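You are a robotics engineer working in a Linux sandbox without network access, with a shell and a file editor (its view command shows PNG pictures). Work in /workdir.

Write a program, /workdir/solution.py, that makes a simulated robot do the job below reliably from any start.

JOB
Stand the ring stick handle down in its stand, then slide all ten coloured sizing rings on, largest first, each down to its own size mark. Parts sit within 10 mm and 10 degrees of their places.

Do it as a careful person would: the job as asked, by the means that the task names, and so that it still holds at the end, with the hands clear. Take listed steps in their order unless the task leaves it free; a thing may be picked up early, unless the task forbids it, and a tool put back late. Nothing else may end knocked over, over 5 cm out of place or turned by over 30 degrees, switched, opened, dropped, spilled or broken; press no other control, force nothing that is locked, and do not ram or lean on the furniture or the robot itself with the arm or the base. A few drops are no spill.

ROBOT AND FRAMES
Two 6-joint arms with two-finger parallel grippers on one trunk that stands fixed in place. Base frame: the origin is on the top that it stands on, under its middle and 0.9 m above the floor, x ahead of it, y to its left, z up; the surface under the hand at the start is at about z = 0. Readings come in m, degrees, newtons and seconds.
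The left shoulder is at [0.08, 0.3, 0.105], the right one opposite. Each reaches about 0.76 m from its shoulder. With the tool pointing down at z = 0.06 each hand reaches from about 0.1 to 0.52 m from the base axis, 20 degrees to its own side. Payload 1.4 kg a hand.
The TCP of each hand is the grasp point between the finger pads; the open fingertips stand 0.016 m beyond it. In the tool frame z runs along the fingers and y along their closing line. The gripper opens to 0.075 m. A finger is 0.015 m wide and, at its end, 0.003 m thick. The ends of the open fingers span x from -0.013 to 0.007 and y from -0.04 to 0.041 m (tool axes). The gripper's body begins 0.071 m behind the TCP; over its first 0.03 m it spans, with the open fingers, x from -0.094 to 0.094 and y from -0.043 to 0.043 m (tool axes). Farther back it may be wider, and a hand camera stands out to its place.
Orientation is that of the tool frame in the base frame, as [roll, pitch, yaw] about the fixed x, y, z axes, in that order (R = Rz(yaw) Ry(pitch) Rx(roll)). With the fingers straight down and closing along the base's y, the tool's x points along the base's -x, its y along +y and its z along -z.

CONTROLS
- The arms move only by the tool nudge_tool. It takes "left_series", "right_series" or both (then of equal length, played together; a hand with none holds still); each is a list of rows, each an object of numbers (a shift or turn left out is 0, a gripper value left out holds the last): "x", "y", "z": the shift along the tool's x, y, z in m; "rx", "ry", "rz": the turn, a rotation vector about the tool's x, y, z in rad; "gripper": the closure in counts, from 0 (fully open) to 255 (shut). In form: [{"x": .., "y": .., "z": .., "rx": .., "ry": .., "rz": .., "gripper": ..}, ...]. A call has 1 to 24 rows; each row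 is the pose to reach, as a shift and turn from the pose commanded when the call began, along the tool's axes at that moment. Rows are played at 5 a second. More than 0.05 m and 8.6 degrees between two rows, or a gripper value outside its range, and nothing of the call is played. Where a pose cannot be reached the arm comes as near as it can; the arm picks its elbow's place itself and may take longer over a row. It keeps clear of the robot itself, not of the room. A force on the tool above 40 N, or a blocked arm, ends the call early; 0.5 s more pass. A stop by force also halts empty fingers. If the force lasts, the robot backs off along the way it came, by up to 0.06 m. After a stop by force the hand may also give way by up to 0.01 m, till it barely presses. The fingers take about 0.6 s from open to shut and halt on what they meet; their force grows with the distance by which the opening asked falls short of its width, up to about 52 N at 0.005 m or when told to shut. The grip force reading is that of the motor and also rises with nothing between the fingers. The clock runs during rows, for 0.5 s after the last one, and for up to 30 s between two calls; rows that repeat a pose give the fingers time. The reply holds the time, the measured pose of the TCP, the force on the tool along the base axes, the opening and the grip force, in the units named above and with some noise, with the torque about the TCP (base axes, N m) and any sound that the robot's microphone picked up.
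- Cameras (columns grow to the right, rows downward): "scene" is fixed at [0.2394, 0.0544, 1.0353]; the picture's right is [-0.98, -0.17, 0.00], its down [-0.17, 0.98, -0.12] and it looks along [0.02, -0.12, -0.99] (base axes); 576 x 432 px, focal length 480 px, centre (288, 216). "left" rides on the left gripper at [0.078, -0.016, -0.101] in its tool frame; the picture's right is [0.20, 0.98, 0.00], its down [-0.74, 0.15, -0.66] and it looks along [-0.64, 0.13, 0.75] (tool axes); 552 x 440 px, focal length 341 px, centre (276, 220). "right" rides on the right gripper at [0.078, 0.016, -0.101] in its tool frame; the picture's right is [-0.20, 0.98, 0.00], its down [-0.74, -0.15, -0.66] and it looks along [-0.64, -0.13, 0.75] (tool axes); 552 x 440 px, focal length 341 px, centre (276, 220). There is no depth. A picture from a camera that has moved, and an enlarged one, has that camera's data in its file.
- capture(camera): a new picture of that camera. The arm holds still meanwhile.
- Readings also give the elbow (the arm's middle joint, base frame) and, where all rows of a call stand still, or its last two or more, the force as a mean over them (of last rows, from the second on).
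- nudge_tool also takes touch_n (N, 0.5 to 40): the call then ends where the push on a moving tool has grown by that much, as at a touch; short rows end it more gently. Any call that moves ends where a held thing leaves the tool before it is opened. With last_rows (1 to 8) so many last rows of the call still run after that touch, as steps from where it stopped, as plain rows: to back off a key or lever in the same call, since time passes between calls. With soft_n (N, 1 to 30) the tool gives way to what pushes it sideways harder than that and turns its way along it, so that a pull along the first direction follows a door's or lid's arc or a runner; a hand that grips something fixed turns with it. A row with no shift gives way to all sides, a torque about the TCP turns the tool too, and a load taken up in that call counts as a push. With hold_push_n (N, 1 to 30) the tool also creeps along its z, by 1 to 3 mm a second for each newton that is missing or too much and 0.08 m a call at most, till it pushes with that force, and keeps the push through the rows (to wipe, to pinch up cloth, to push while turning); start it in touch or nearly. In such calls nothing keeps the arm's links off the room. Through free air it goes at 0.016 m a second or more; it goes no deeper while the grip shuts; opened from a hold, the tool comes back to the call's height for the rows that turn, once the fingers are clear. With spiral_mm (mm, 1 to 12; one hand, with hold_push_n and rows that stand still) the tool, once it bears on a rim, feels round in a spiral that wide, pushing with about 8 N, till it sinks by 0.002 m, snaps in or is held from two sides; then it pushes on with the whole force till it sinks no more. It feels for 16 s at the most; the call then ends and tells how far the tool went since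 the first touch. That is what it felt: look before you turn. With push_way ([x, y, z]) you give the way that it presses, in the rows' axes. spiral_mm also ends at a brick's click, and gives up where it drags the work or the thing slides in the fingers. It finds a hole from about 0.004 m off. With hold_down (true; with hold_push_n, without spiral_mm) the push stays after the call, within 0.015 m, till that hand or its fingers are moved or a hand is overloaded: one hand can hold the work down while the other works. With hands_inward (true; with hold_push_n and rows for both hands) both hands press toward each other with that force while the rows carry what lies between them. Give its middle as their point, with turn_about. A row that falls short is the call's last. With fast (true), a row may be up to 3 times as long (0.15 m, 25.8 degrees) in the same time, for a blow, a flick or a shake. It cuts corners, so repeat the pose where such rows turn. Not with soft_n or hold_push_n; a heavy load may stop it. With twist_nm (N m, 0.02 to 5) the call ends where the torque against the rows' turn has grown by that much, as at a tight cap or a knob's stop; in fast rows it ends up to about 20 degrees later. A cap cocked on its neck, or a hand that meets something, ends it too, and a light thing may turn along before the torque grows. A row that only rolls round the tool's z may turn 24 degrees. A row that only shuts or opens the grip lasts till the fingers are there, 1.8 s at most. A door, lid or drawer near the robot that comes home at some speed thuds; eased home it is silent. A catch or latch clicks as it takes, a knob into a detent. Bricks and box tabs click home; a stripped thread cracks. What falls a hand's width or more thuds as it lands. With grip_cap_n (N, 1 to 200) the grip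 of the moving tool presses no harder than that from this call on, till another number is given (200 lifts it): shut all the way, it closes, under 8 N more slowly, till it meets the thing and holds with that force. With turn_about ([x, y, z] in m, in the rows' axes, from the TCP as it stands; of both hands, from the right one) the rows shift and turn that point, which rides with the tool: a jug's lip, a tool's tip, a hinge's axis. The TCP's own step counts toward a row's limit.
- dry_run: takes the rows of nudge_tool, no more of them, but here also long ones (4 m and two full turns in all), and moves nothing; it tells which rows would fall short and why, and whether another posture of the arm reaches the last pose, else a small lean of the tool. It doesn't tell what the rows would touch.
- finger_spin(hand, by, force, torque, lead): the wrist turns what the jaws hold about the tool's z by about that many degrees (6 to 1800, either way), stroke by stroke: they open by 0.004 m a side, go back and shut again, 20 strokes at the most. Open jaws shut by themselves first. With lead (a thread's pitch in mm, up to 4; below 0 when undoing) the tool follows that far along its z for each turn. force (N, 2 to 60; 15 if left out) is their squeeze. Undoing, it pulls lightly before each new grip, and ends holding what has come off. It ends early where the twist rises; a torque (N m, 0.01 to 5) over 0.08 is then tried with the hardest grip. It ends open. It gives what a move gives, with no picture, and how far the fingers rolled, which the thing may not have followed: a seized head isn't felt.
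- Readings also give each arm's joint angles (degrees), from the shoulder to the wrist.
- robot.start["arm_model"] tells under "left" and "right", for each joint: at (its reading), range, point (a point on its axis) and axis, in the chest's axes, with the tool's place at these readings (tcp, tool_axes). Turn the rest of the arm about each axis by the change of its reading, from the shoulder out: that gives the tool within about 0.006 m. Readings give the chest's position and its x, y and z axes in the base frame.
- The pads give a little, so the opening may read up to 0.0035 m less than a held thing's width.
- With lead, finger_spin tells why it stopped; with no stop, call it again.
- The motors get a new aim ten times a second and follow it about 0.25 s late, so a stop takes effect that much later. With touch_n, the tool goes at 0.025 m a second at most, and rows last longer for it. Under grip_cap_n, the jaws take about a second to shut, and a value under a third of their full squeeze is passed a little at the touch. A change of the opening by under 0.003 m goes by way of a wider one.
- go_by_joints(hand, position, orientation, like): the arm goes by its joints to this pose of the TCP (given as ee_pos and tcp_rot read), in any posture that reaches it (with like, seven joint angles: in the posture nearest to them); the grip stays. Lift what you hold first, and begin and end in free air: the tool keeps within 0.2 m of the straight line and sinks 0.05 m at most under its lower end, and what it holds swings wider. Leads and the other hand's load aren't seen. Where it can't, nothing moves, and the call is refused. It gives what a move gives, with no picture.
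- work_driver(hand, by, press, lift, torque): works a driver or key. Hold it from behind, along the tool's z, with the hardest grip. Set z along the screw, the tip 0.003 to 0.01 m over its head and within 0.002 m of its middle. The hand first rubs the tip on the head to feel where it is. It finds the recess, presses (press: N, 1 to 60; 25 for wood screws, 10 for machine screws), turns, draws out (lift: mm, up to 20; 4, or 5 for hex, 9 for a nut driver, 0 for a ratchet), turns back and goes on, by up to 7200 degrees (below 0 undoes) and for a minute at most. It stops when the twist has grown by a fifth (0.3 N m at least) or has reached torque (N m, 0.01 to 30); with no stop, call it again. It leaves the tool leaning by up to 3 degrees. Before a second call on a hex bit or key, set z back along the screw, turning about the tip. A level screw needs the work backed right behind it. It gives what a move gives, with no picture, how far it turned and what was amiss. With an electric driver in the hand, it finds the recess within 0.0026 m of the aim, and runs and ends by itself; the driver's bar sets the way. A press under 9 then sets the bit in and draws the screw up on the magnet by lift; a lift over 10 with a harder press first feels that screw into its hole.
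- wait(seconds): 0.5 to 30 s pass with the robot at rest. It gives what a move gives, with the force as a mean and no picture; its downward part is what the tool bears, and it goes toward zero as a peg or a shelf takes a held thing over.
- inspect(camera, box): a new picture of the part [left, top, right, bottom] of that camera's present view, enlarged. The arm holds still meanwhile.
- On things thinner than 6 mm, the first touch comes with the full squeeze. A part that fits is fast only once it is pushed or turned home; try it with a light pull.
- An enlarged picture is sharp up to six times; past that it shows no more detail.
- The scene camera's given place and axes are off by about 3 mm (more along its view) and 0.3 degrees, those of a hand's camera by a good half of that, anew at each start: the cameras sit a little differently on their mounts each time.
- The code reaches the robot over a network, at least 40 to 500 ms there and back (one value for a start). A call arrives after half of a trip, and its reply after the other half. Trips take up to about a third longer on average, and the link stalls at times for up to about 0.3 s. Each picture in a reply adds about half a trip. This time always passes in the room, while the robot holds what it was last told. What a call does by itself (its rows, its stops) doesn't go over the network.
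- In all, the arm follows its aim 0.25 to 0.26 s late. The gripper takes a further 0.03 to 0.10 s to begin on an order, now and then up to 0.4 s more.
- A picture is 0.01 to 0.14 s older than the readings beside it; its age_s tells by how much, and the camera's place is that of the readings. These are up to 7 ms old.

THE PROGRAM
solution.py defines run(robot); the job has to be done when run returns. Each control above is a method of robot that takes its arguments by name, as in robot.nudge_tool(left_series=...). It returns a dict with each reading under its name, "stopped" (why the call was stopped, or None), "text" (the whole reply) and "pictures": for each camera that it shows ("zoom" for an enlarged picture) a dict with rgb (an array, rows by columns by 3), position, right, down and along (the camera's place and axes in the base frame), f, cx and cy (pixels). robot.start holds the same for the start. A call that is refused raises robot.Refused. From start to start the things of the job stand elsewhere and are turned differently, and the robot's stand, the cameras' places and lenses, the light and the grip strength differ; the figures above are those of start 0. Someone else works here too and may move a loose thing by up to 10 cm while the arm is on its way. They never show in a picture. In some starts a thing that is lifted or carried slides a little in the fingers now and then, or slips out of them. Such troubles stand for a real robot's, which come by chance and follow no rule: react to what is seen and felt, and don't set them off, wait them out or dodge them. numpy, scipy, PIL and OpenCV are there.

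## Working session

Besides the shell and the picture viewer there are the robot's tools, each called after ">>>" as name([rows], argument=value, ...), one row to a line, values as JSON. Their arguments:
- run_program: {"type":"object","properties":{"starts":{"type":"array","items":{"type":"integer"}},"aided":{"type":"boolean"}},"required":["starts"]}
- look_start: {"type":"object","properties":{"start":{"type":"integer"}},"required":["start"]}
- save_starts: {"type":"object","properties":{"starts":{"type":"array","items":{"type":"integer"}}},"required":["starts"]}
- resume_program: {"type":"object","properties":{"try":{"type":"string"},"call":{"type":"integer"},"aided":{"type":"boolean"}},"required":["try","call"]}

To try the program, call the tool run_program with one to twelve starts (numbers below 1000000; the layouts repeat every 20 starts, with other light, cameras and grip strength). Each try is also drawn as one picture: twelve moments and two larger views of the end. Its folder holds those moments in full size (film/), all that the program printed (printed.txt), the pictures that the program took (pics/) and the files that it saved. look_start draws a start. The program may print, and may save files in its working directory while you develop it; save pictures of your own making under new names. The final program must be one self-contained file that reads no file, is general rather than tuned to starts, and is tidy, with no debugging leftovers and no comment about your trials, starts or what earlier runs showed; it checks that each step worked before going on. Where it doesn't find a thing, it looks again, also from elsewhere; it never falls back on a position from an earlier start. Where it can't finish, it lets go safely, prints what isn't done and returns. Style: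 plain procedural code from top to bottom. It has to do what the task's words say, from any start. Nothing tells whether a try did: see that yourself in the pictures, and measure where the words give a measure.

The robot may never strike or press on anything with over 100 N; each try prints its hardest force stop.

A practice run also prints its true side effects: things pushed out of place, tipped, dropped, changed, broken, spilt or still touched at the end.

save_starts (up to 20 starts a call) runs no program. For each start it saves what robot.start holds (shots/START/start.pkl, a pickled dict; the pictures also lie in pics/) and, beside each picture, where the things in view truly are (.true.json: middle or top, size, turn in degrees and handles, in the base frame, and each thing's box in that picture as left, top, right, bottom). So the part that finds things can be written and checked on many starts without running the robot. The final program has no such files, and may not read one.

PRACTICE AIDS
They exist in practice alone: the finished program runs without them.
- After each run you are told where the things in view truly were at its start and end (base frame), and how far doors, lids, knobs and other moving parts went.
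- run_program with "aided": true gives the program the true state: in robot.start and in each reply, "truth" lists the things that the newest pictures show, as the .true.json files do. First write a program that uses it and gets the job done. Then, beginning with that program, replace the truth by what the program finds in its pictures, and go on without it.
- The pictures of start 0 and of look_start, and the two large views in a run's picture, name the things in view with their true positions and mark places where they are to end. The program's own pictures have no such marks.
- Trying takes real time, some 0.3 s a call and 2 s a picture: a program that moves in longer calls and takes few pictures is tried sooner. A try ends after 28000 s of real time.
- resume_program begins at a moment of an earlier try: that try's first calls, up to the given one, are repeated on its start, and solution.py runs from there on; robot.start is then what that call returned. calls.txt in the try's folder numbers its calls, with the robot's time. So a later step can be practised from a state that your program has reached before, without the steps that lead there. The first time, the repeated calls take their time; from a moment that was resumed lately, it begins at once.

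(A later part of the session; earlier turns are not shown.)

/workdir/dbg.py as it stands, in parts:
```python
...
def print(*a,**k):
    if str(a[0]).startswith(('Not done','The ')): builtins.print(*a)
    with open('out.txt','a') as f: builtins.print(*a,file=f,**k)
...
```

>>> run_program(starts=[200,201,202,203,204,205,206,207,208,209,210,211])

```text
start 200: the program ran to its end; ended at 1141 s after 706 calls; force stops 0; side effects: none; picture: runs/042_start200/film.png
truly, at the start (base frame, m): ring stick stand middle [0.35, 0.085, 0.03], turned -100.0 degrees; ring stick middle [0.487, -0.036, 0.01], turned 90.0 degrees; black sizing ring middle [0.453, 0.231, 0.004], turned 115.0 degrees; blue sizing ring middle [0.45, 0.179, 0.004], turned 158.0 degrees; purple sizing ring middle [0.459, 0.124, 0.004], turned 56.0 degrees; green sizing ring middle [0.21, 0.166, 0.01], turned 33.0 degrees; teal sizing ring middle [0.326, -0.147, 0.004], turned 75.0 degrees; white sizing ring middle [0.311, -0.078, 0.004], turned 143.0 degrees; orange sizing ring middle [0.489, -0.103, 0.004], turned 159.0 degrees; yellow sizing ring middle [0.325, -0.321, 0.004], turned 13.0 degrees; red sizing ring middle [0.301, -0.006, 0.004], turned -164.0 degrees; pink sizing ring middle [0.244, -0.202, 0.01], turned -164.0 degrees; brass wire spool middle [0.502, 0.37, 0.011], turned -90.0 degrees; wire nippers handle middle [0.555, 0.276, 0.007], turned to 20.0 degrees (shut 20.0, open 0.0); wire nippers middle [0.575, 0.245, 0.007], turned -142.0 degrees; wrapped bead ring middle [0.455, 0.487, 0.004], turned -90.0 degrees
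truly, at the end (base frame, m): ring stick stand middle [0.35, 0.085, 0.03], turned -100.0 degrees; ring stick middle [0.35, 0.085, 0.157], turned 168.0 degrees; black sizing ring middle [0.35, 0.085, 0.179], turned 100.0 degrees; blue sizing ring middle [0.35, 0.085, 0.124], turned 130.0 degrees; purple sizing ring middle [0.35, 0.085, 0.22], turned 70.0 degrees; green sizing ring middle [0.35, 0.085, 0.155], turned 73.0 degrees; teal sizing ring middle [0.35, 0.085, 0.249], turned 100.0 degrees; white sizing ring middle [0.35, 0.085, 0.207], turned 160.0 degrees; orange sizing ring middle [0.35, 0.085, 0.138], turned 130.0 degrees; yellow sizing ring middle [0.35, 0.085, 0.234], turned 70.0 degrees; red sizing ring middle [0.35, 0.085, 0.194], turned -140.0 degrees; pink sizing ring middle [0.35, 0.085, 0.165], turned -140.0 degrees; steel bench block middle [0.33, 0.5, 0.01], turned -82.0 degrees; bench brush middle [0.341, -0.612, 0.008], turned 5.0 degrees; wrapped bead ring middle [0.455, 0.487, 0.004], turned -90.0 degrees
truly, parts that move: wire nippers handle turns from 20 (shut) to 0 (open) degrees: 20 at the start, 20 to 20 on the way, 20 at the end; chain-nose pliers handle turns from 34 (shut) to 0 (open) degrees: 34 at the start, 34 to 34 on the way, 34 at the end; green ring box lid turns from 0 (shut) to 95 (open) degrees: -0 at the start, -0 to -0 on the way, -0 at the end

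start 201: the program ran to its end; ended at 1104 s after 690 calls; force stops 0; side effects: none; picture: runs/042_start201/film.png
truly, at the start (base frame, m): ring stick stand middle [0.337, 0.033, 0.03], turned -141.0 degrees; ring stick middle [0.487, -0.136, 0.01], turned 90.0 degrees; black sizing ring middle [0.311, 0.224, 0.004], turned -36.0 degrees; blue sizing ring middle [0.367, 0.146, 0.004], turned -41.0 degrees; purple sizing ring middle [0.526, -0.02, 0.004], turned 155.0 degrees; green sizing ring middle [0.387, -0.083, 0.004], turned 68.0 degrees; teal sizing ring middle [0.297, -0.177, 0.004], turned 148.0 degrees; white sizing ring middle [0.232, -0.283, 0.01], turned -8.0 degrees; orange sizing ring middle [0.379, -0.187, 0.004], turned 128.0 degrees; yellow sizing ring middle [0.228, -0.02, 0.01], turned -62.0 degrees; red sizing ring middle [0.395, -0.335, 0.004], turned 21.0 degrees; pink sizing ring middle [0.292, -0.096, 0.004], turned 70.0 degrees; brass wire spool middle [0.502, 0.27, 0.011], turned -90.0 degrees; wrapped bead ring middle [0.455, 0.387, 0.004], turned -90.0 degrees; steel bench block middle [0.33, 0.4, 0.01], turned -82.0 degrees; brass wire middle [0.575, -0.28, 0.001]
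truly, at the end (base frame, m): ring stick stand middle [0.337, 0.033, 0.03], turned -141.0 degrees; ring stick middle [0.337, 0.033, 0.157], turned -106.0 degrees; black sizing ring middle [0.337, 0.033, 0.18], turned -54.0 degrees; blue sizing ring middle [0.337, 0.033, 0.126], turned -54.0 degrees; purple sizing ring middle [0.337, 0.033, 0.221], turned 171.0 degrees; green sizing ring middle [0.337, 0.033, 0.152], turned 96.0 degrees; teal sizing ring middle [0.337, 0.033, 0.25], turned 169.0 degrees; white sizing ring middle [0.337, 0.033, 0.208], turned 35.0 degrees; orange sizing ring middle [0.337, 0.033, 0.139], turned 141.0 degrees; yellow sizing ring middle [0.337, 0.033, 0.234], turned -39.0 degrees; red sizing ring middle [0.337, 0.033, 0.193], turned 66.0 degrees; pink sizing ring middle [0.337, 0.033, 0.167], turned 96.0 degrees; steel bench block middle [0.33, 0.4, 0.01], turned -82.0 degrees; ring size board middle [0.21, -0.23, 0.003], turned -85.0 degrees; bench brush middle [0.341, -0.712, 0.008], turned 5.0 degrees
truly, parts that move: chain-nose pliers handle turns from 34 (shut) to 0 (open) degrees: 34 at the start, 34 to 34 on the way, 34 at the end; green ring box lid turns from 0 (shut) to 95 (open) degrees: -0 at the start, -0 to -0 on the way, -0 at the end; wire nippers handle turns from 20 (shut) to 0 (open) degrees: 20 at the start, 20 to 20 on the way, 20 at the end

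start 202: the program ran to its end; ended at 1136 s after 655 calls; force stops 0; side effects: none; picture: runs/042_start202/film.png
truly, at the start (base frame, m): ring stick stand middle [0.354, 0.066, 0.03], turned 84.0 degrees; ring stick middle [0.487, -0.336, 0.01], turned 90.0 degrees; black sizing ring middle [0.204, -0.04, 0.01], turned 132.0 degrees; blue sizing ring middle [0.399, -0.109, 0.004], turned 125.0 degrees; purple sizing ring middle [0.321, -0.283, 0.004], turned -50.0 degrees; green sizing ring middle [0.478, -0.233, 0.004], turned -65.0 degrees; teal sizing ring middle [0.425, -0.158, 0.004], turned 74.0 degrees; white sizing ring middle [0.423, -0.668, 0.004], turned 141.0 degrees; orange sizing ring middle [0.509, -0.435, 0.004], turned 31.0 degrees; yellow sizing ring middle [0.251, -0.229, 0.009], turned 36.0 degrees; red sizing ring middle [0.417, -0.51, 0.004], turned -41.0 degrees; pink sizing ring middle [0.416, -0.282, 0.004], turned 121.0 degrees; green ring box lid middle [0.42, 0.34, 0.032], turned to -0.0 degrees (shut 0.0, open 95.0); ring box middle [0.42, 0.34, 0.012], turned -90.0 degrees; steel bench block middle [0.33, 0.2, 0.01], turned -82.0 degrees; wrapped bead ring middle [0.455, 0.187, 0.004], turned -90.0 degrees
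truly, at the end (base frame, m): ring stick stand middle [0.354, 0.066, 0.03], turned 84.0 degrees; ring stick middle [0.354, 0.066, 0.157], turned -106.0 degrees; black sizing ring middle [0.354, 0.066, 0.18], turned 127.0 degrees; blue sizing ring middle [0.354, 0.066, 0.124], turned 127.0 degrees; purple sizing ring middle [0.354, 0.066, 0.22], turned -23.0 degrees; green sizing ring middle [0.354, 0.066, 0.152], turned -23.0 degrees; teal sizing ring middle [0.354, 0.066, 0.251], turned 90.0 degrees; white sizing ring middle [0.354, 0.066, 0.207], turned -113.0 degrees; orange sizing ring middle [0.354, 0.067, 0.138], turned 97.0 degrees; yellow sizing ring middle [0.354, 0.067, 0.234], turned 97.0 degrees; red sizing ring middle [0.354, 0.066, 0.193], turned 37.0 degrees; pink sizing ring middle [0.354, 0.067, 0.166], turned 171.0 degrees; ring size board middle [0.226, -0.465, 0.003], turned -90.0 degrees; rawhide mallet middle [0.263, 0.391, 0.019], turned 86.0 degrees
truly, parts that move: green ring box lid turns from 0 (shut) to 95 (open) degrees: -0 at the start, -0 to -0 on the way, -0 at the end; wire nippers handle turns from 20 (shut) to 0 (open) degrees: 20 at the start, 20 to 20 on the way, 20 at the end; chain-nose pliers handle turns from 34 (shut) to 0 (open) degrees: 34 at the start, 34 to 34 on the way, 34 at the end

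start 203: the program ran to its end; ended at 1120 s after 704 calls; force stops 0; side effects: none; picture: runs/042_start203/film.png
truly, at the start (base frame, m): ring stick stand middle [0.296, 0.023, 0.03], turned -167.0 degrees; ring stick middle [0.437, -0.136, 0.01], turned 90.0 degrees; black sizing ring middle [0.424, -0.024, 0.004], turned -4.0 degrees; blue sizing ring middle [0.269, 0.206, 0.004], turned 33.0 degrees; purple sizing ring middle [0.407, 0.054, 0.004], turned -176.0 degrees; green sizing ring middle [0.281, 0.126, 0.004], turned -23.0 degrees; teal sizing ring middle [0.152, 0.066, 0.01], turned -114.0 degrees; white sizing ring middle [0.254, -0.082, 0.004], turned -146.0 degrees; orange sizing ring middle [0.497, -0.022, 0.004], turned -93.0 degrees; yellow sizing ring middle [0.209, -0.062, 0.01], turned 34.0 degrees; red sizing ring middle [0.35, -0.296, 0.004], turned -165.0 degrees; pink sizing ring middle [0.215, -0.387, 0.01], turned -104.0 degrees; brass wire spool middle [0.452, 0.27, 0.011], turned -90.0 degrees; wrapped bead ring middle [0.405, 0.387, 0.004], turned -90.0 degrees; wire tail middle [0.431, 0.378, 0.0], turned -90.0 degrees; brass wire middle [0.525, -0.28, 0.001]
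truly, at the end (base frame, m): ring stick stand middle [0.296, 0.023, 0.03], turned -167.0 degrees; ring stick middle [0.296, 0.023, 0.157], turned -107.0 degrees; black sizing ring middle [0.296, 0.023, 0.179], turned 5.0 degrees; blue sizing ring middle [0.296, 0.023, 0.125], turned 5.0 degrees; purple sizing ring middle [0.296, 0.023, 0.222], turned 170.0 degrees; green sizing ring middle [0.296, 0.023, 0.153], turned -40.0 degrees; teal sizing ring middle [0.296, 0.023, 0.25], turned -141.0 degrees; white sizing ring middle [0.296, 0.023, 0.207], turned -145.0 degrees; orange sizing ring middle [0.296, 0.023, 0.139], turned -70.0 degrees; yellow sizing ring middle [0.296, 0.023, 0.236], turned 51.0 degrees; red sizing ring middle [0.296, 0.023, 0.192], turned -115.0 degrees; pink sizing ring middle [0.296, 0.023, 0.168], turned 19.0 degrees; ring size board middle [0.214, -0.332, 0.003], turned -107.0 degrees; steel bench block middle [0.28, 0.4, 0.01], turned -82.0 degrees; bench brush middle [0.291, -0.712, 0.008], turned 5.0 degrees
truly, parts that move: chain-nose pliers handle turns from 34 (shut) to 0 (open) degrees: 34 at the start, 34 to 34 on the way, 34 at the end; green ring box lid turns from 0 (shut) to 95 (open) degrees: -0 at the start, -0 to -0 on the way, -0 at the end; wire nippers handle turns from 20 (shut) to 0 (open) degrees: 20 at the start, 20 to 20 on the way, 20 at the end

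start 204: the program ran to its end; ended at 1265 s after 700 calls; force stops 0; side effects: none; picture: runs/042_start204/film.png
truly, at the start (base frame, m): ring stick stand middle [0.341, 0.127, 0.03], turned -100.0 degrees; ring stick middle [0.487, -0.086, 0.01], turned 90.0 degrees; black sizing ring middle [0.228, 0.243, 0.008], turned -68.0 degrees; blue sizing ring middle [0.325, -0.172, 0.004], turned -118.0 degrees; purple sizing ring middle [0.513, -0.041, 0.004], turned 76.0 degrees; green sizing ring middle [0.455, 0.194, 0.004], turned -167.0 degrees; teal sizing ring middle [0.218, -0.331, 0.01], turned -171.0 degrees; white sizing ring middle [0.205, -0.171, 0.01], turned 19.0 degrees; orange sizing ring middle [0.454, -0.303, 0.004], turned 86.0 degrees; yellow sizing ring middle [0.348, -0.273, 0.004], turned 6.0 degrees; red sizing ring middle [0.308, -0.01, 0.004], turned 85.0 degrees; pink sizing ring middle [0.267, -0.068, 0.004], turned 113.0 degrees; brass wire spool middle [0.502, 0.32, 0.011], turned -90.0 degrees; wrapped bead ring middle [0.455, 0.437, 0.004], turned -90.0 degrees; wire nippers handle middle [0.555, 0.226, 0.007], turned to 20.0 degrees (shut 20.0, open 0.0); steel bench block middle [0.33, 0.45, 0.01], turned -82.0 degrees
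truly, at the end (base frame, m): ring stick stand middle [0.341, 0.127, 0.03], turned -100.0 degrees; ring stick middle [0.341, 0.127, 0.157], turned 23.0 degrees; black sizing ring middle [0.341, 0.127, 0.179], turned -104.0 degrees; blue sizing ring middle [0.341, 0.127, 0.126], turned -89.0 degrees; purple sizing ring middle [0.341, 0.127, 0.221], turned 16.0 degrees; green sizing ring middle [0.341, 0.127, 0.153], turned -179.0 degrees; teal sizing ring middle [0.341, 0.127, 0.249], turned -118.0 degrees; white sizing ring middle [0.341, 0.127, 0.206], turned 61.0 degrees; orange sizing ring middle [0.341, 0.127, 0.14], turned 136.0 degrees; yellow sizing ring middle [0.341, 0.127, 0.236], turned 41.0 degrees; red sizing ring middle [0.341, 0.127, 0.193], turned 106.0 degrees; pink sizing ring middle [0.341, 0.127, 0.166], turned 136.0 degrees; steel bench block middle [0.33, 0.45, 0.01], turned -82.0 degrees; ring size board middle [0.206, -0.248, 0.003], turned -98.0 degrees; bench brush middle [0.341, -0.662, 0.008], turned 5.0 degrees
truly, parts that move: wire nippers handle turns from 20 (shut) to 0 (open) degrees: 20 at the start, 20 to 20 on the way, 20 at the end; chain-nose pliers handle turns from 34 (shut) to 0 (open) degrees: 34 at the start, 34 to 34 on the way, 34 at the end; green ring box lid turns from 0 (shut) to 95 (open) degrees: -0 at the start, -0 to -0 on the way, -0 at the end

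start 205: the program ran to its end; ended at 1263 s after 665 calls; force stops 0; side effects: none; picture: runs/042_start205/film.png
truly, at the start (base frame, m): ring stick stand middle [0.372, -0.141, 0.03], turned 105.0 degrees; ring stick middle [0.437, 0.014, 0.01], turned 90.0 degrees; black sizing ring middle [0.291, 0.409, 0.004], turned -161.0 degrees; blue sizing ring middle [0.279, 0.094, 0.004], turned 175.0 degrees; purple sizing ring middle [0.342, -0.029, 0.004], turned 56.0 degrees; green sizing ring middle [0.226, 0.005, 0.004], turned -1.0 degrees; teal sizing ring middle [0.507, 0.088, 0.004], turned -33.0 degrees; white sizing ring middle [0.462, 0.111, 0.004], turned 3.0 degrees; orange sizing ring middle [0.4, -0.041, 0.004], turned -8.0 degrees; yellow sizing ring middle [0.339, 0.156, 0.004], turned -5.0 degrees; red sizing ring middle [0.264, 0.151, 0.004], turned 93.0 degrees; pink sizing ring middle [0.198, -0.116, 0.01], turned -147.0 degrees; wire nippers handle middle [0.505, 0.326, 0.007], turned to 20.0 degrees (shut 20.0, open 0.0); stone bead middle [0.457, 0.178, 0.003], turned -94.0 degrees; wire nippers middle [0.525, 0.295, 0.007], turned -142.0 degrees; brass wire spool middle [0.452, 0.42, 0.011], turned -90.0 degrees
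truly, at the end (base frame, m): ring stick stand middle [0.372, -0.141, 0.03], turned 105.0 degrees; ring stick middle [0.372, -0.14, 0.157], turned -11.0 degrees; black sizing ring middle [0.372, -0.141, 0.179], turned 116.0 degrees; blue sizing ring middle [0.372, -0.14, 0.124], turned 132.0 degrees; purple sizing ring middle [0.372, -0.14, 0.22], turned 42.0 degrees; green sizing ring middle [0.372, -0.141, 0.151], turned -48.0 degrees; teal sizing ring middle [0.372, -0.141, 0.247], turned -48.0 degrees; white sizing ring middle [0.372, -0.14, 0.207], turned -18.0 degrees; orange sizing ring middle [0.372, -0.141, 0.138], turned 12.0 degrees; yellow sizing ring middle [0.372, -0.141, 0.234], turned -34.0 degrees; red sizing ring middle [0.372, -0.141, 0.193], turned 102.0 degrees; pink sizing ring middle [0.372, -0.14, 0.166], turned 162.0 degrees; steel bench block middle [0.28, 0.55, 0.01], turned -82.0 degrees; polishing cloth middle [0.294, -0.706, 0.009], its own corners [[0.23, -0.656, 0.005], [0.227, -0.738, 0.001], [0.375, -0.771, 0.001], [0.338, -0.621, 0.001]], 67% lying open; rawhide mallet middle [0.213, 0.741, 0.019], turned 86.0 degrees; ring size board middle [0.176, 0.215, 0.003], turned -90.0 degrees
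truly, parts that move: wire nippers handle turns from 20 (shut) to 0 (open) degrees: 20 at the start, 20 to 20 on the way, 20 at the end; chain-nose pliers handle turns from 34 (shut) to 0 (open) degrees: 34 at the start, 34 to 34 on the way, 34 at the end; green ring box lid turns from 0 (shut) to 95 (open) degrees: -0 at the start, -0 to -0 on the way, -0 at the end

start 206: the program ran to its end; ended at 1258 s after 733 calls; force stops 0; side effects: none; picture: runs/042_start206/film.png
truly, at the start (base frame, m): ring stick stand middle [0.581, 0.204, 0.03], turned 172.0 degrees; ring stick middle [0.487, 0.064, 0.01], turned 90.0 degrees; black sizing ring middle [0.218, 0.094, 0.004], turned 50.0 degrees; blue sizing ring middle [0.344, 0.415, 0.004], turned -140.0 degrees; purple sizing ring middle [0.332, -0.005, 0.004], turned 112.0 degrees; green sizing ring middle [0.396, 0.007, 0.004], turned 93.0 degrees; teal sizing ring middle [0.323, 0.331, 0.004], turned 47.0 degrees; white sizing ring middle [0.388, -0.101, 0.004], turned -79.0 degrees; orange sizing ring middle [0.438, -0.002, 0.004], turned 89.0 degrees; yellow sizing ring middle [0.289, 0.016, 0.004], turned -139.0 degrees; red sizing ring middle [0.392, 0.113, 0.004], turned -144.0 degrees; pink sizing ring middle [0.313, 0.08, 0.004], turned 95.0 degrees; stone bead middle [0.507, 0.228, 0.003], turned -94.0 degrees; ring size board middle [0.226, 0.265, 0.003], turned -90.0 degrees; wire nippers handle middle [0.555, 0.376, 0.007], turned to 20.0 degrees (shut 20.0, open 0.0); wire nippers middle [0.575, 0.345, 0.007], turned -142.0 degrees
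truly, at the end (base frame, m): ring stick stand middle [0.581, 0.204, 0.03], turned 172.0 degrees; ring stick middle [0.581, 0.204, 0.157], turned -51.0 degrees; black sizing ring middle [0.581, 0.204, 0.179], turned 92.0 degrees; blue sizing ring middle [0.581, 0.204, 0.124], turned -178.0 degrees; purple sizing ring middle [0.581, 0.204, 0.221], turned 152.0 degrees; green sizing ring middle [0.581, 0.204, 0.152], turned 122.0 degrees; teal sizing ring middle [0.581, 0.204, 0.248], turned 32.0 degrees; white sizing ring middle [0.581, 0.204, 0.207], turned -58.0 degrees; orange sizing ring middle [0.581, 0.204, 0.138], turned 137.0 degrees; yellow sizing ring middle [0.581, 0.204, 0.234], turned -118.0 degrees; red sizing ring middle [0.581, 0.204, 0.193], turned -118.0 degrees; pink sizing ring middle [0.581, 0.204, 0.166], turned 122.0 degrees; steel bench block middle [0.33, 0.6, 0.01], turned -82.0 degrees; ring size board middle [0.226, 0.265, 0.003], turned -90.0 degrees
truly, parts that move: wire nippers handle turns from 20 (shut) to 0 (open) degrees: 20 at the start, 20 to 20 on the way, 20 at the end; chain-nose pliers handle turns from 34 (shut) to 0 (open) degrees: 34 at the start, 34 to 34 on the way, 34 at the end; green ring box lid turns from 0 (shut) to 95 (open) degrees: -0 at the start, -0 to -0 on the way, -0 at the end

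start 207: the program ran to its end; ended at 1277 s after 634 calls; force stops 0; side effects: none; picture: runs/042_start207/film.png
truly, at the start (base frame, m): ring stick stand middle [0.347, 0.084, 0.03], turned -137.0 degrees; ring stick middle [0.437, -0.086, 0.01], turned 90.0 degrees; black sizing ring middle [0.152, 0.222, 0.01], turned 81.0 degrees; blue sizing ring middle [0.356, 0.2, 0.004], turned -87.0 degrees; purple sizing ring middle [0.379, -0.011, 0.004], turned 15.0 degrees; green sizing ring middle [0.335, 0.31, 0.004], turned -21.0 degrees; teal sizing ring middle [0.318, -0.031, 0.004], turned 157.0 degrees; white sizing ring middle [0.294, 0.176, 0.004], turned -171.0 degrees; orange sizing ring middle [0.268, -0.14, 0.004], turned 118.0 degrees; yellow sizing ring middle [0.349, -0.194, 0.004], turned -83.0 degrees; red sizing ring middle [0.36, -0.284, 0.004], turned -45.0 degrees; pink sizing ring middle [0.248, -0.357, 0.004], turned -118.0 degrees; brass wire spool middle [0.452, 0.32, 0.011], turned -90.0 degrees; wire nippers handle middle [0.505, 0.226, 0.007], turned to 20.0 degrees (shut 20.0, open 0.0); wrapped bead ring middle [0.405, 0.437, 0.004], turned -90.0 degrees; wire tail middle [0.431, 0.428, 0.0], turned -90.0 degrees
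truly, at the end (base frame, m): ring stick stand middle [0.347, 0.084, 0.03], turned -137.0 degrees; ring stick middle [0.347, 0.084, 0.157], turned 167.0 degrees; black sizing ring middle [0.347, 0.084, 0.18], turned 10.0 degrees; blue sizing ring middle [0.347, 0.084, 0.124], turned -110.0 degrees; purple sizing ring middle [0.347, 0.084, 0.221], turned -20.0 degrees; green sizing ring middle [0.347, 0.084, 0.152], turned -50.0 degrees; teal sizing ring middle [0.347, 0.084, 0.248], turned 175.0 degrees; white sizing ring middle [0.347, 0.084, 0.208], turned -170.0 degrees; orange sizing ring middle [0.347, 0.084, 0.138], turned 145.0 degrees; yellow sizing ring middle [0.347, 0.084, 0.237], turned -59.0 degrees; red sizing ring middle [0.347, 0.084, 0.193], turned -20.0 degrees; pink sizing ring middle [0.347, 0.084, 0.166], turned -5.0 degrees; steel bench block middle [0.28, 0.45, 0.01], turned -82.0 degrees; rawhide mallet middle [0.213, 0.641, 0.019], turned 86.0 degrees; ring size board middle [0.176, -0.215, 0.003], turned -90.0 degrees; wrapped bead ring middle [0.405, 0.437, 0.004], turned -90.0 degrees
truly, parts that move: wire nippers handle turns from 20 (shut) to 0 (open) degrees: 20 at the start, 20 to 20 on the way, 20 at the end; chain-nose pliers handle turns from 34 (shut) to 0 (open) degrees: 34 at the start, 34 to 34 on the way, 34 at the end; green ring box lid turns from 0 (shut) to 95 (open) degrees: -0 at the start, -0 to -0 on the way, -0 at the end

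start 208: the program ran to its end; ended at 1164 s after 717 calls; force stops 0; side effects: none; picture: runs/042_start208/film.png
truly, at the start (base frame, m): ring stick stand middle [0.309, 0.027, 0.03], turned 129.0 degrees; ring stick middle [0.437, -0.086, 0.01], turned 90.0 degrees; blue sizing ring middle [0.201, -0.146, 0.01], turned -67.0 degrees; green sizing ring middle [0.409, 0.013, 0.004], turned -109.0 degrees; orange sizing ring middle [0.307, -0.197, 0.004], turned -148.0 degrees; yellow sizing ring middle [0.268, -0.312, 0.004], turned 47.0 degrees; red sizing ring middle [0.373, -0.135, 0.004], turned 22.0 degrees; pink sizing ring middle [0.359, -0.198, 0.004], turned -112.0 degrees; brass wire spool middle [0.452, 0.32, 0.011], turned -90.0 degrees; wire nippers handle middle [0.505, 0.226, 0.007], turned to 20.0 degrees (shut 20.0, open 0.0); wrapped bead ring middle [0.405, 0.437, 0.004], turned -90.0 degrees; wire tail middle [0.431, 0.428, 0.0], turned -90.0 degrees; brass wire middle [0.525, -0.23, 0.001]; wire nippers middle [0.525, 0.195, 0.007], turned -142.0 degrees; chain-nose pliers handle middle [0.534, -0.401, 0.005], turned to 34.0 degrees (shut 34.0, open 0.0); chain-nose pliers middle [0.535, -0.442, 0.005], turned -170.0 degrees
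truly, at the end (base frame, m): ring stick stand middle [0.309, 0.027, 0.03], turned 129.0 degrees; ring stick middle [0.309, 0.027, 0.157], turned 16.0 degrees; black sizing ring middle [0.309, 0.027, 0.179], turned -6.0 degrees; blue sizing ring middle [0.309, 0.027, 0.126], turned -36.0 degrees; purple sizing ring middle [0.309, 0.027, 0.221], turned -111.0 degrees; green sizing ring middle [0.309, 0.027, 0.152], turned -111.0 degrees; teal sizing ring middle [0.309, 0.027, 0.248], turned -126.0 degrees; white sizing ring middle [0.309, 0.027, 0.206], turned 144.0 degrees; orange sizing ring middle [0.309, 0.027, 0.139], turned -126.0 degrees; yellow sizing ring middle [0.309, 0.027, 0.234], turned 69.0 degrees; red sizing ring middle [0.309, 0.027, 0.194], turned 39.0 degrees; pink sizing ring middle [0.309, 0.027, 0.166], turned -111.0 degrees; steel bench block middle [0.28, 0.45, 0.01], turned -82.0 degrees; ring size board middle [0.176, -0.215, 0.003], turned -90.0 degrees; polishing cloth middle [0.294, -0.806, 0.009], its own corners [[0.23, -0.756, 0.005], [0.227, -0.838, 0.001], [0.375, -0.871, 0.001], [0.338, -0.721, 0.001]], 67% lying open; wrapped bead ring middle [0.405, 0.437, 0.004], turned -90.0 degrees
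truly, parts that move: wire nippers handle turns from 20 (shut) to 0 (open) degrees: 20 at the start, 20 to 20 on the way, 20 at the end; chain-nose pliers handle turns from 34 (shut) to 0 (open) degrees: 34 at the start, 34 to 34 on the way, 34 at the end; green ring box lid turns from 0 (shut) to 95 (open) degrees: -0 at the start, -0 to -0 on the way, -0 at the end

start 209: the program ran to its end; ended at 1171 s after 745 calls; force stops 0; side effects: none; picture: runs/042_start209/film.png
truly, at the start (base frame, m): ring stick stand middle [0.364, -0.022, 0.03], turned -175.0 degrees; ring stick middle [0.487, -0.236, 0.01], turned 90.0 degrees; black sizing ring middle [0.324, -0.17, 0.004], turned 149.0 degrees; blue sizing ring middle [0.337, 0.082, 0.004], turned -29.0 degrees; purple sizing ring middle [0.219, -0.197, 0.004], turned 2.0 degrees; green sizing ring middle [0.44, -0.383, 0.004], turned -155.0 degrees; teal sizing ring middle [0.208, 0.083, 0.01], turned -76.0 degrees; white sizing ring middle [0.446, -0.02, 0.004], turned -46.0 degrees; orange sizing ring middle [0.348, -0.312, 0.004], turned -80.0 degrees; yellow sizing ring middle [0.405, -0.187, 0.004], turned -23.0 degrees; red sizing ring middle [0.263, -0.202, 0.004], turned -53.0 degrees; pink sizing ring middle [0.38, -0.487, 0.004], turned -153.0 degrees; wrapped bead ring middle [0.455, 0.287, 0.004], turned -90.0 degrees; steel bench block middle [0.33, 0.3, 0.01], turned -82.0 degrees; wire tail middle [0.481, 0.278, 0.0], turned -90.0 degrees; green ring box lid middle [0.42, 0.44, 0.032], turned to -0.0 degrees (shut 0.0, open 95.0)
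truly, at the end (base frame, m): ring stick stand middle [0.364, -0.022, 0.03], turned -175.0 degrees; ring stick middle [0.365, -0.023, 0.157], turned -118.0 degrees; black sizing ring middle [0.365, -0.022, 0.181], turned 174.0 degrees; blue sizing ring middle [0.365, -0.022, 0.124], turned -36.0 degrees; purple sizing ring middle [0.365, -0.022, 0.22], turned 24.0 degrees; green sizing ring middle [0.365, -0.023, 0.152], turned -96.0 degrees; teal sizing ring middle [0.365, -0.022, 0.251], turned -102.0 degrees; white sizing ring middle [0.365, -0.023, 0.206], turned -126.0 degrees; orange sizing ring middle [0.365, -0.023, 0.138], turned -36.0 degrees; yellow sizing ring middle [0.365, -0.023, 0.234], turned -6.0 degrees; red sizing ring middle [0.365, -0.022, 0.193], turned -36.0 degrees; pink sizing ring middle [0.365, -0.023, 0.165], turned -81.0 degrees; ring size board middle [0.226, -0.365, 0.003], turned -90.0 degrees; steel bench block middle [0.33, 0.3, 0.01], turned -82.0 degrees
truly, parts that move: green ring box lid turns from 0 (shut) to 95 (open) degrees: -0 at the start, -0 to -0 on the way, -0 at the end; wire nippers handle turns from 20 (shut) to 0 (open) degrees: 20 at the start, 20 to 20 on the way, 20 at the end; chain-nose pliers handle turns from 34 (shut) to 0 (open) degrees: 34 at the start, 34 to 34 on the way, 34 at the end

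start 210: the program ran to its end; ended at 1351 s after 664 calls; force stops 0; side effects: none; picture: runs/042_start210/film.png
truly, at the start (base frame, m): ring stick stand middle [0.395, -0.109, 0.03], turned 104.0 degrees; ring stick middle [0.437, 0.064, 0.01], turned 90.0 degrees; black sizing ring middle [0.466, 0.156, 0.004], turned -72.0 degrees; blue sizing ring middle [0.281, 0.356, 0.004], turned 172.0 degrees; purple sizing ring middle [0.283, 0.211, 0.004], turned 6.0 degrees; green sizing ring middle [0.198, 0.257, 0.01], turned -11.0 degrees; teal sizing ring middle [0.266, 0.407, 0.004], turned -85.0 degrees; white sizing ring middle [0.403, 0.222, 0.004], turned 15.0 degrees; orange sizing ring middle [0.263, -0.238, 0.004], turned -178.0 degrees; red sizing ring middle [0.22, -0.187, 0.01], turned 127.0 degrees; pink sizing ring middle [0.158, 0.116, 0.01], turned -51.0 degrees; stone bead middle [0.457, 0.228, 0.003], turned -94.0 degrees; wire nippers handle middle [0.505, 0.376, 0.007], turned to 20.0 degrees (shut 20.0, open 0.0); wire nippers middle [0.525, 0.345, 0.007], turned -142.0 degrees; chain-nose pliers handle middle [0.534, -0.251, 0.005], turned to 34.0 degrees (shut 34.0, open 0.0); chain-nose pliers middle [0.535, -0.292, 0.005], turned -170.0 degrees
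truly, at the end (base frame, m): ring stick stand middle [0.395, -0.109, 0.03], turned 104.0 degrees; ring stick middle [0.396, -0.109, 0.157], turned -7.0 degrees; black sizing ring middle [0.396, -0.109, 0.179], turned -90.0 degrees; blue sizing ring middle [0.396, -0.109, 0.125], turned 150.0 degrees; purple sizing ring middle [0.396, -0.109, 0.221], turned -30.0 degrees; green sizing ring middle [0.396, -0.109, 0.152], turned -60.0 degrees; teal sizing ring middle [0.396, -0.109, 0.25], turned 169.0 degrees; white sizing ring middle [0.396, -0.109, 0.207], turned -15.0 degrees; orange sizing ring middle [0.396, -0.109, 0.138], turned -135.0 degrees; yellow sizing ring middle [0.396, -0.109, 0.234], turned -135.0 degrees; red sizing ring middle [0.396, -0.109, 0.192], turned 75.0 degrees; pink sizing ring middle [0.396, -0.109, 0.166], turned -105.0 degrees; steel bench block middle [0.28, 0.6, 0.01], turned -82.0 degrees; bench brush middle [0.291, -0.512, 0.008], turned 5.0 degrees; polishing cloth middle [0.294, -0.656, 0.009], its own corners [[0.23, -0.606, 0.005], [0.227, -0.688, 0.001], [0.375, -0.721, 0.001], [0.338, -0.571, 0.001]], 67% lying open; ring size board middle [0.182, 0.248, 0.003], turned -88.0 degrees
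truly, parts that move: wire nippers handle turns from 20 (shut) to 0 (open) degrees: 20 at the start, 20 to 20 on the way, 20 at the end; chain-nose pliers handle turns from 34 (shut) to 0 (open) degrees: 34 at the start, 34 to 34 on the way, 34 at the end; green ring box lid turns from 0 (shut) to 95 (open) degrees: -0 at the start, -0 to -0 on the way, -0 at the end

start 211: the program ran to its end; ended at 1187 s after 624 calls; force stops 0; side effects: none; picture: runs/042_start211/film.png
truly, at the start (base frame, m): ring stick stand middle [0.385, 0.271, 0.03], turned 8.0 degrees; ring stick middle [0.487, 0.064, 0.01], turned 90.0 degrees; black sizing ring middle [0.263, 0.36, 0.01], turned -121.0 degrees; blue sizing ring middle [0.449, 0.167, 0.004], turned -137.0 degrees; purple sizing ring middle [0.345, 0.121, 0.004], turned 145.0 degrees; green sizing ring middle [0.237, 0.27, 0.01], turned -82.0 degrees; white sizing ring middle [0.415, -0.205, 0.004], turned -113.0 degrees; orange sizing ring middle [0.3, 0.049, 0.004], turned 90.0 degrees; red sizing ring middle [0.316, -0.005, 0.004], turned 115.0 degrees; pink sizing ring middle [0.22, 0.059, 0.01], turned 99.0 degrees; stone bead middle [0.507, 0.228, 0.003], turned -94.0 degrees; ring size board middle [0.251, 0.278, 0.003], turned -88.0 degrees; wire nippers handle middle [0.555, 0.376, 0.007], turned to 20.0 degrees (shut 20.0, open 0.0); wire nippers middle [0.575, 0.345, 0.007], turned -142.0 degrees; chain-nose pliers handle middle [0.584, -0.251, 0.005], turned to 34.0 degrees (shut 34.0, open 0.0); chain-nose pliers middle [0.585, -0.292, 0.005], turned -170.0 degrees
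truly, at the end (base frame, m): ring stick stand middle [0.386, 0.271, 0.03], turned 8.0 degrees; ring stick middle [0.385, 0.271, 0.157], turned -45.0 degrees; black sizing ring middle [0.385, 0.271, 0.18], turned -172.0 degrees; blue sizing ring middle [0.386, 0.271, 0.124], turned -142.0 degrees; purple sizing ring middle [0.385, 0.271, 0.221], turned 173.0 degrees; green sizing ring middle [0.385, 0.271, 0.152], turned -112.0 degrees; teal sizing ring middle [0.385, 0.271, 0.248], turned -127.0 degrees; white sizing ring middle [0.385, 0.271, 0.207], turned -52.0 degrees; orange sizing ring middle [0.385, 0.271, 0.139], turned 128.0 degrees; yellow sizing ring middle [0.385, 0.271, 0.235], turned -112.0 degrees; red sizing ring middle [0.386, 0.271, 0.193], turned 158.0 degrees; pink sizing ring middle [0.385, 0.271, 0.167], turned 158.0 degrees; steel bench block middle [0.33, 0.6, 0.01], turned -82.0 degrees; bench brush middle [0.341, -0.512, 0.008], turned 5.0 degrees; polishing cloth middle [0.344, -0.656, 0.009], its own corners [[0.28, -0.606, 0.005], [0.277, -0.688, 0.001], [0.425, -0.721, 0.001], [0.388, -0.571, 0.001]], 67% lying open; ring size board middle [0.252, 0.279, 0.003], turned -88.0 degrees
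truly, parts that move: wire nippers handle turns from 20 (shut) to 0 (open) degrees: 20 at the start, 20 to 20 on the way, 20 at the end; chain-nose pliers handle turns from 34 (shut) to 0 (open) degrees: 34 at the start, 34 to 34 on the way, 34 at the end
```

View /workdir/runs/042_start202/film.png

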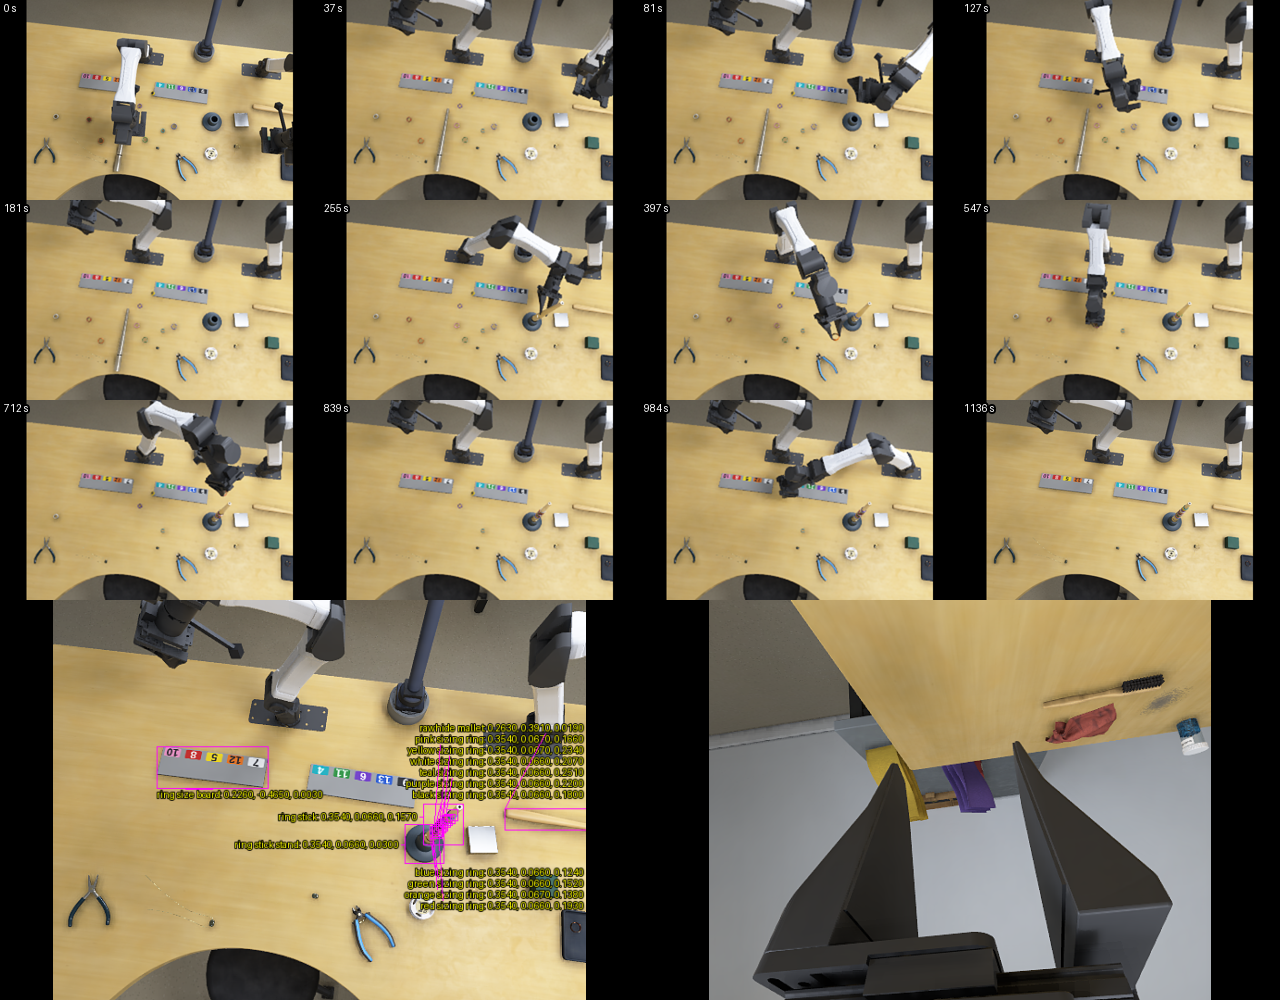

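```bash
cd /workdir; cp final.py final_042.py; for d in runs/042_*; do echo "$d: $(cat $d/printed.txt | head -c 400)"; done; ls runs/042_start202 runs/042_start202/film; ls runs/042_start202/pics | tail -8; head -5 runs/042_start202/calls.txt
```

```text
runs/042_start200: 
runs/042_start201: 
runs/042_start202: 
runs/042_start203: 
runs/042_start204: 
runs/042_start205: 
runs/042_start206: 
runs/042_start207: 
runs/042_start208: 
runs/042_start209: 
runs/042_start210: 
runs/042_start211: 
runs/042_start202:
calls.txt
film
film.png
pics
printed.txt
solution.py

runs/042_start202/film:
00_0s.png
01_37s.png
02_81s.png
03_127s.png
04_181s.png
05_255s.png
06_397s.png
07_547s.png
08_712s.png
09_839s.png
10_984s.png
11_1136s.png
693_zoom.json
693_zoom.png
694_zoom.json
694_zoom.png
701_zoom.json
701_zoom.png
710_zoom.json
710_zoom.png
1 0.8 s go_by_joints
2 1.6 s go_by_joints
3 1.8 s dry_run
4 6.6 s nudge_tool
5 7.5 s go_by_joints
```

```bash
cd /workdir && tail -25 runs/042_start202/calls.txt; python3 -c "
import cv2,numpy as np,glob
ims=[]
for s in (202,205,209):
    f=sorted(glob.glob(f'runs/042_start{s}/pics/*zoom.png'),key=lambda x:int(x.split('/')[-1].split('_')[0]))[-2];ims.append(cv2.imread(f))
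cv2.imwrite('pics/m.png',np.hstack(ims))"; cat mkres.py
```

```text
631 1095.3 s inspect
632 1098.0 s nudge_tool
633 1099.2 s nudge_tool
634 1099.4 s inspect
635 1099.5 s inspect
636 1101.4 s nudge_tool
637 1102.6 s nudge_tool
638 1102.8 s inspect
639 1103.0 s inspect
640 1107.0 s nudge_tool
641 1108.4 s nudge_tool
642 1113.4 s nudge_tool
643 1114.5 s nudge_tool
644 1116.1 s nudge_tool
645 1119.2 s nudge_tool
646 1119.3 s inspect
647 1120.7 s dry_run
648 1124.1 s nudge_tool
649 1127.4 s nudge_tool
650 1128.3 s go_by_joints
651 1128.4 s dry_run
652 1131.7 s nudge_tool
653 1134.9 s nudge_tool
654 1135.8 s go_by_joints
655 1135.9 s inspect
# python3 mkres.py RUNDIR CALL body.py : solution.py that restores the job as logged at that call
import sys,pickle,glob,re,base64,zlib
d,n,body=sys.argv[1],int(sys.argv[2]),open(sys.argv[3]).read()
E=[e for e in pickle.load(open(d+'/log.pkl','rb')) if e['n']<=n][-4:]
js=sorted((int(re.findall(r'job(\d+)',f)[0]),f) for f in glob.glob(d+'/job*.pk'));j=pickle.load(open(([f for k,f in js if k<=n] or [js[0][1]])[-1],'rb'))
if n in dict(js): E.append(dict(arms=j['arms'],stand=j['stand'],tip=j['tip']))
blob=base64.b64encode(zlib.compress(pickle.dumps((j,E)))).decode()
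open('solution.py','w').write(open('lib.py').read()+open('dbg.py').read()+f'''
import base64,zlib
def real_run(robot):
    j,E=pickle.loads(zlib.decompress(base64.b64decode({blob!r})));e=E[-1]
    robot.n={n};robot.start=dict(robot.start,pictures=j['robot']['pictures']);job=SimpleNamespace(**dict(j,on_rim={{}},robot=robot,arms=e['arms'],stand=e['stand'],tip=e['tip']))
    if 'left_width' in robot.start: take_readings(job,robot.start)
    body(job,E)
'''+body)
```

View /workdir/pics/m.png

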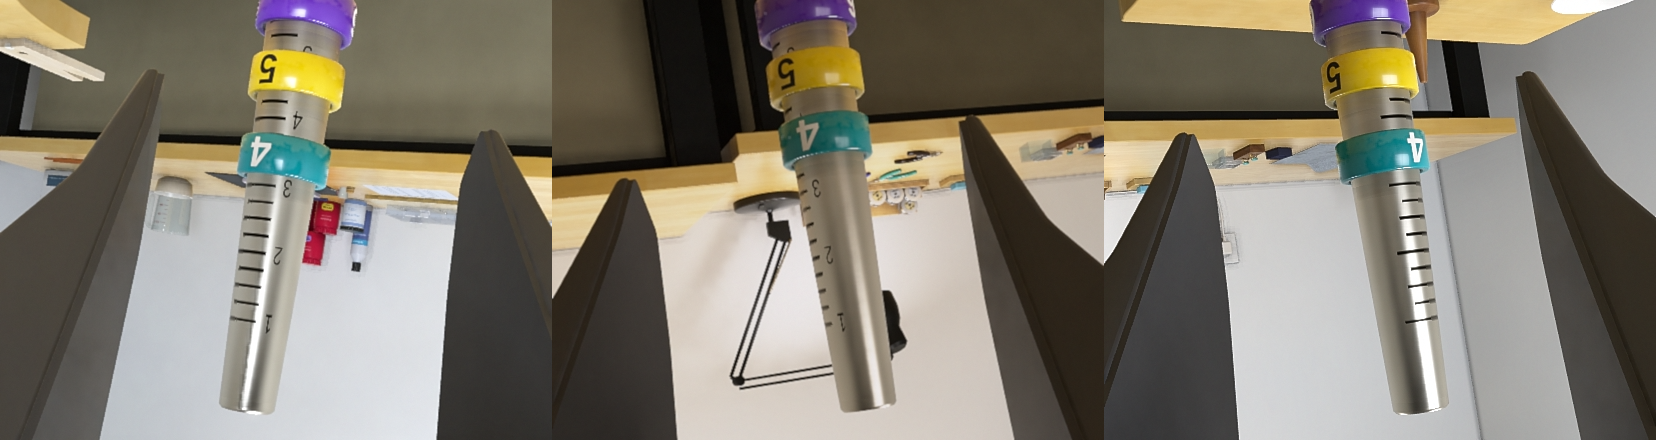

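```bash
cd /workdir && cat > solution.py <<'E'
import numpy as np
M=dict(blue=.1214,orange=.1349,green=.1485,pink=.162,black=.1756,red=.1891,white=.2027,purple=.2162,yellow=.2298,teal=.2433)
def show(robot):
    r=robot.capture(camera='scene');T={t['name']:t for t in r['truth']}
    print(' '.join('%s %.1f/%s/%s'%(n[:3],(T[n+' sizing ring']['centre'][2]-z)*1e3,T[n+' sizing ring'].get('yaw',T[n+' sizing ring'].get('turn')),T[n+' sizing ring'].get('tilt')) for n,z in M.items() if n+' sizing ring' in T))
    return T
def run(robot):
    T=show(robot);print(T['teal sizing ring'],T['ring stick'])
    for i in range(6):
        robot.wait(seconds=30);show(robot)
E
```

```text
(no output)
```

>>> resume_program(try="042_start202", call=655, aided=true)

```text
start 202: the program ran to its end; ended at 1321 s after 13 calls; force stops 0; side effects: none; picture: runs/043_start202/film.png
truly, at the start (base frame, m): ring stick stand middle [0.354, 0.066, 0.03], turned 84.0 degrees; ring stick middle [0.487, -0.336, 0.01], turned 90.0 degrees; black sizing ring middle [0.204, -0.04, 0.01], turned 132.0 degrees; blue sizing ring middle [0.399, -0.109, 0.004], turned 125.0 degrees; purple sizing ring middle [0.321, -0.283, 0.004], turned -50.0 degrees; green sizing ring middle [0.478, -0.233, 0.004], turned -65.0 degrees; teal sizing ring middle [0.425, -0.158, 0.004], turned 74.0 degrees; white sizing ring middle [0.423, -0.668, 0.004], turned 141.0 degrees; orange sizing ring middle [0.509, -0.435, 0.004], turned 31.0 degrees; yellow sizing ring middle [0.251, -0.229, 0.009], turned 36.0 degrees; red sizing ring middle [0.417, -0.51, 0.004], turned -41.0 degrees; pink sizing ring middle [0.416, -0.282, 0.004], turned 121.0 degrees; green ring box lid middle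 [0.42, 0.34, 0.032], turned to -0.0 degrees (shut 0.0, open 95.0); ring box middle [0.42, 0.34, 0.012], turned -90.0 degrees; steel bench block middle [0.33, 0.2, 0.01], turned -82.0 degrees; wrapped bead ring middle [0.455, 0.187, 0.004], turned -90.0 degrees
truly, at the end (base frame, m): ring stick stand middle [0.354, 0.066, 0.03], turned 84.0 degrees; ring stick middle [0.354, 0.066, 0.157], turned -106.0 degrees; black sizing ring middle [0.354, 0.066, 0.18], turned 127.0 degrees; blue sizing ring middle [0.354, 0.066, 0.124], turned 127.0 degrees; purple sizing ring middle [0.354, 0.066, 0.22], turned -23.0 degrees; green sizing ring middle [0.354, 0.066, 0.152], turned -23.0 degrees; teal sizing ring middle [0.354, 0.066, 0.251], turned 90.0 degrees; white sizing ring middle [0.354, 0.066, 0.207], turned -113.0 degrees; orange sizing ring middle [0.354, 0.067, 0.138], turned 97.0 degrees; yellow sizing ring middle [0.354, 0.067, 0.234], turned 97.0 degrees; red sizing ring middle [0.354, 0.066, 0.193], turned 37.0 degrees; pink sizing ring middle [0.354, 0.067, 0.166], turned 171.0 degrees; ring size board middle [0.226, -0.465, 0.003], turned -90.0 degrees; rawhide mallet middle [0.263, 0.391, 0.019], turned 86.0 degrees
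truly, parts that move: green ring box lid turns from 0 (shut) to 95 (open) degrees: -0 at the start, -0 to -0 on the way, -0 at the end; wire nippers handle turns from 20 (shut) to 0 (open) degrees: 20 at the start, 20 to 20 on the way, 20 at the end; chain-nose pliers handle turns from 34 (shut) to 0 (open) degrees: 34 at the start, 34 to 34 on the way, 34 at the end
blu 2.6/127.0/0 ora 3.1/97.0/1 gre 3.5/-23.0/1 pin 4.0/171.0/1 bla 4.4/127.0/2 red 3.9/37.0/1 whi 4.3/-113.0/1 pur 3.8/-23.0/1 yel 4.2/97.0/1 tea 7.7/90.0/1
{'name': 'teal sizing ring', 'centre': [0.354, 0.066, 0.251], 'size': [0.019, 0.019, 0.008], 'yaw': 90.0, 'tilt': 1, 'foot_top_z': [0.247, 0.255]} {'name': 'ring stick', 'centre': [0.354, 0.066, 0.157], 'size': [0.025, 0.025, 0.29], 'yaw': -106.0, 'tilt': 0, 'foot_top_z': [0.012, 0.302]}
blu 2.6/127.0/0 ora 3.1/97.0/1 gre 3.5/-23.0/1 pin 4.0/171.0/1 bla 4.4/127.0/2 red 3.9/37.0/1 whi 4.3/-113.0/1 pur 3.8/-23.0/1 yel 4.2/97.0/1 tea 7.7/90.0/1
blu 2.6/127.0/0 ora 3.1/97.0/1 gre 3.5/-23.0/1 pin 4.0/171.0/1 bla 4.4/127.0/2 red 3.9/37.0/1 whi 4.3/-113.0/1 pur 3.8/-23.0/1 yel 4.2/97.0/1 tea 7.7/90.0/1
blu 2.6/127.0/0 ora 3.1/97.0/1 gre 3.5/-23.0/1 pin 4.0/171.0/1 bla 4.4/127.0/2 red 3.9/37.0/1 whi 4.3/-113.0/1 pur 3.8/-23.0/1 yel 4.2/97.0/1 tea 7.7/90.0/1
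blu 2.6/127.0/0 ora 3.1/97.0/1 gre 3.5/-23.0/1 pin 4.0/171.0/1 bla 4.4/127.0/2 red 3.9/37.0/1 whi 4.3/-113.0/1 pur 3.8/-23.0/1 yel 4.2/97.0/1 tea 7.7/90.0/1
blu 2.6/127.0/0 ora 3.1/97.0/1 gre 3.5/-23.0/1 pin 4.0/171.0/1 bla 4.4/127.0/2 red 3.9/37.0/1 whi 4.3/-113.0/1 pur 3.8/-23.0/1 yel 4.2/97.0/1 tea 7.7/90.0/1
blu 2.6/127.0/0 ora 3.1/97.0/1 gre 3.5/-23.0/1 pin 4.0/171.0/1 bla 4.4/127.0/2 red 3.9/37.0/1 whi 4.3/-113.0/1 pur 3.8/-23.0/1 yel 4.2/97.0/1 tea 7.7/90.0/1
```

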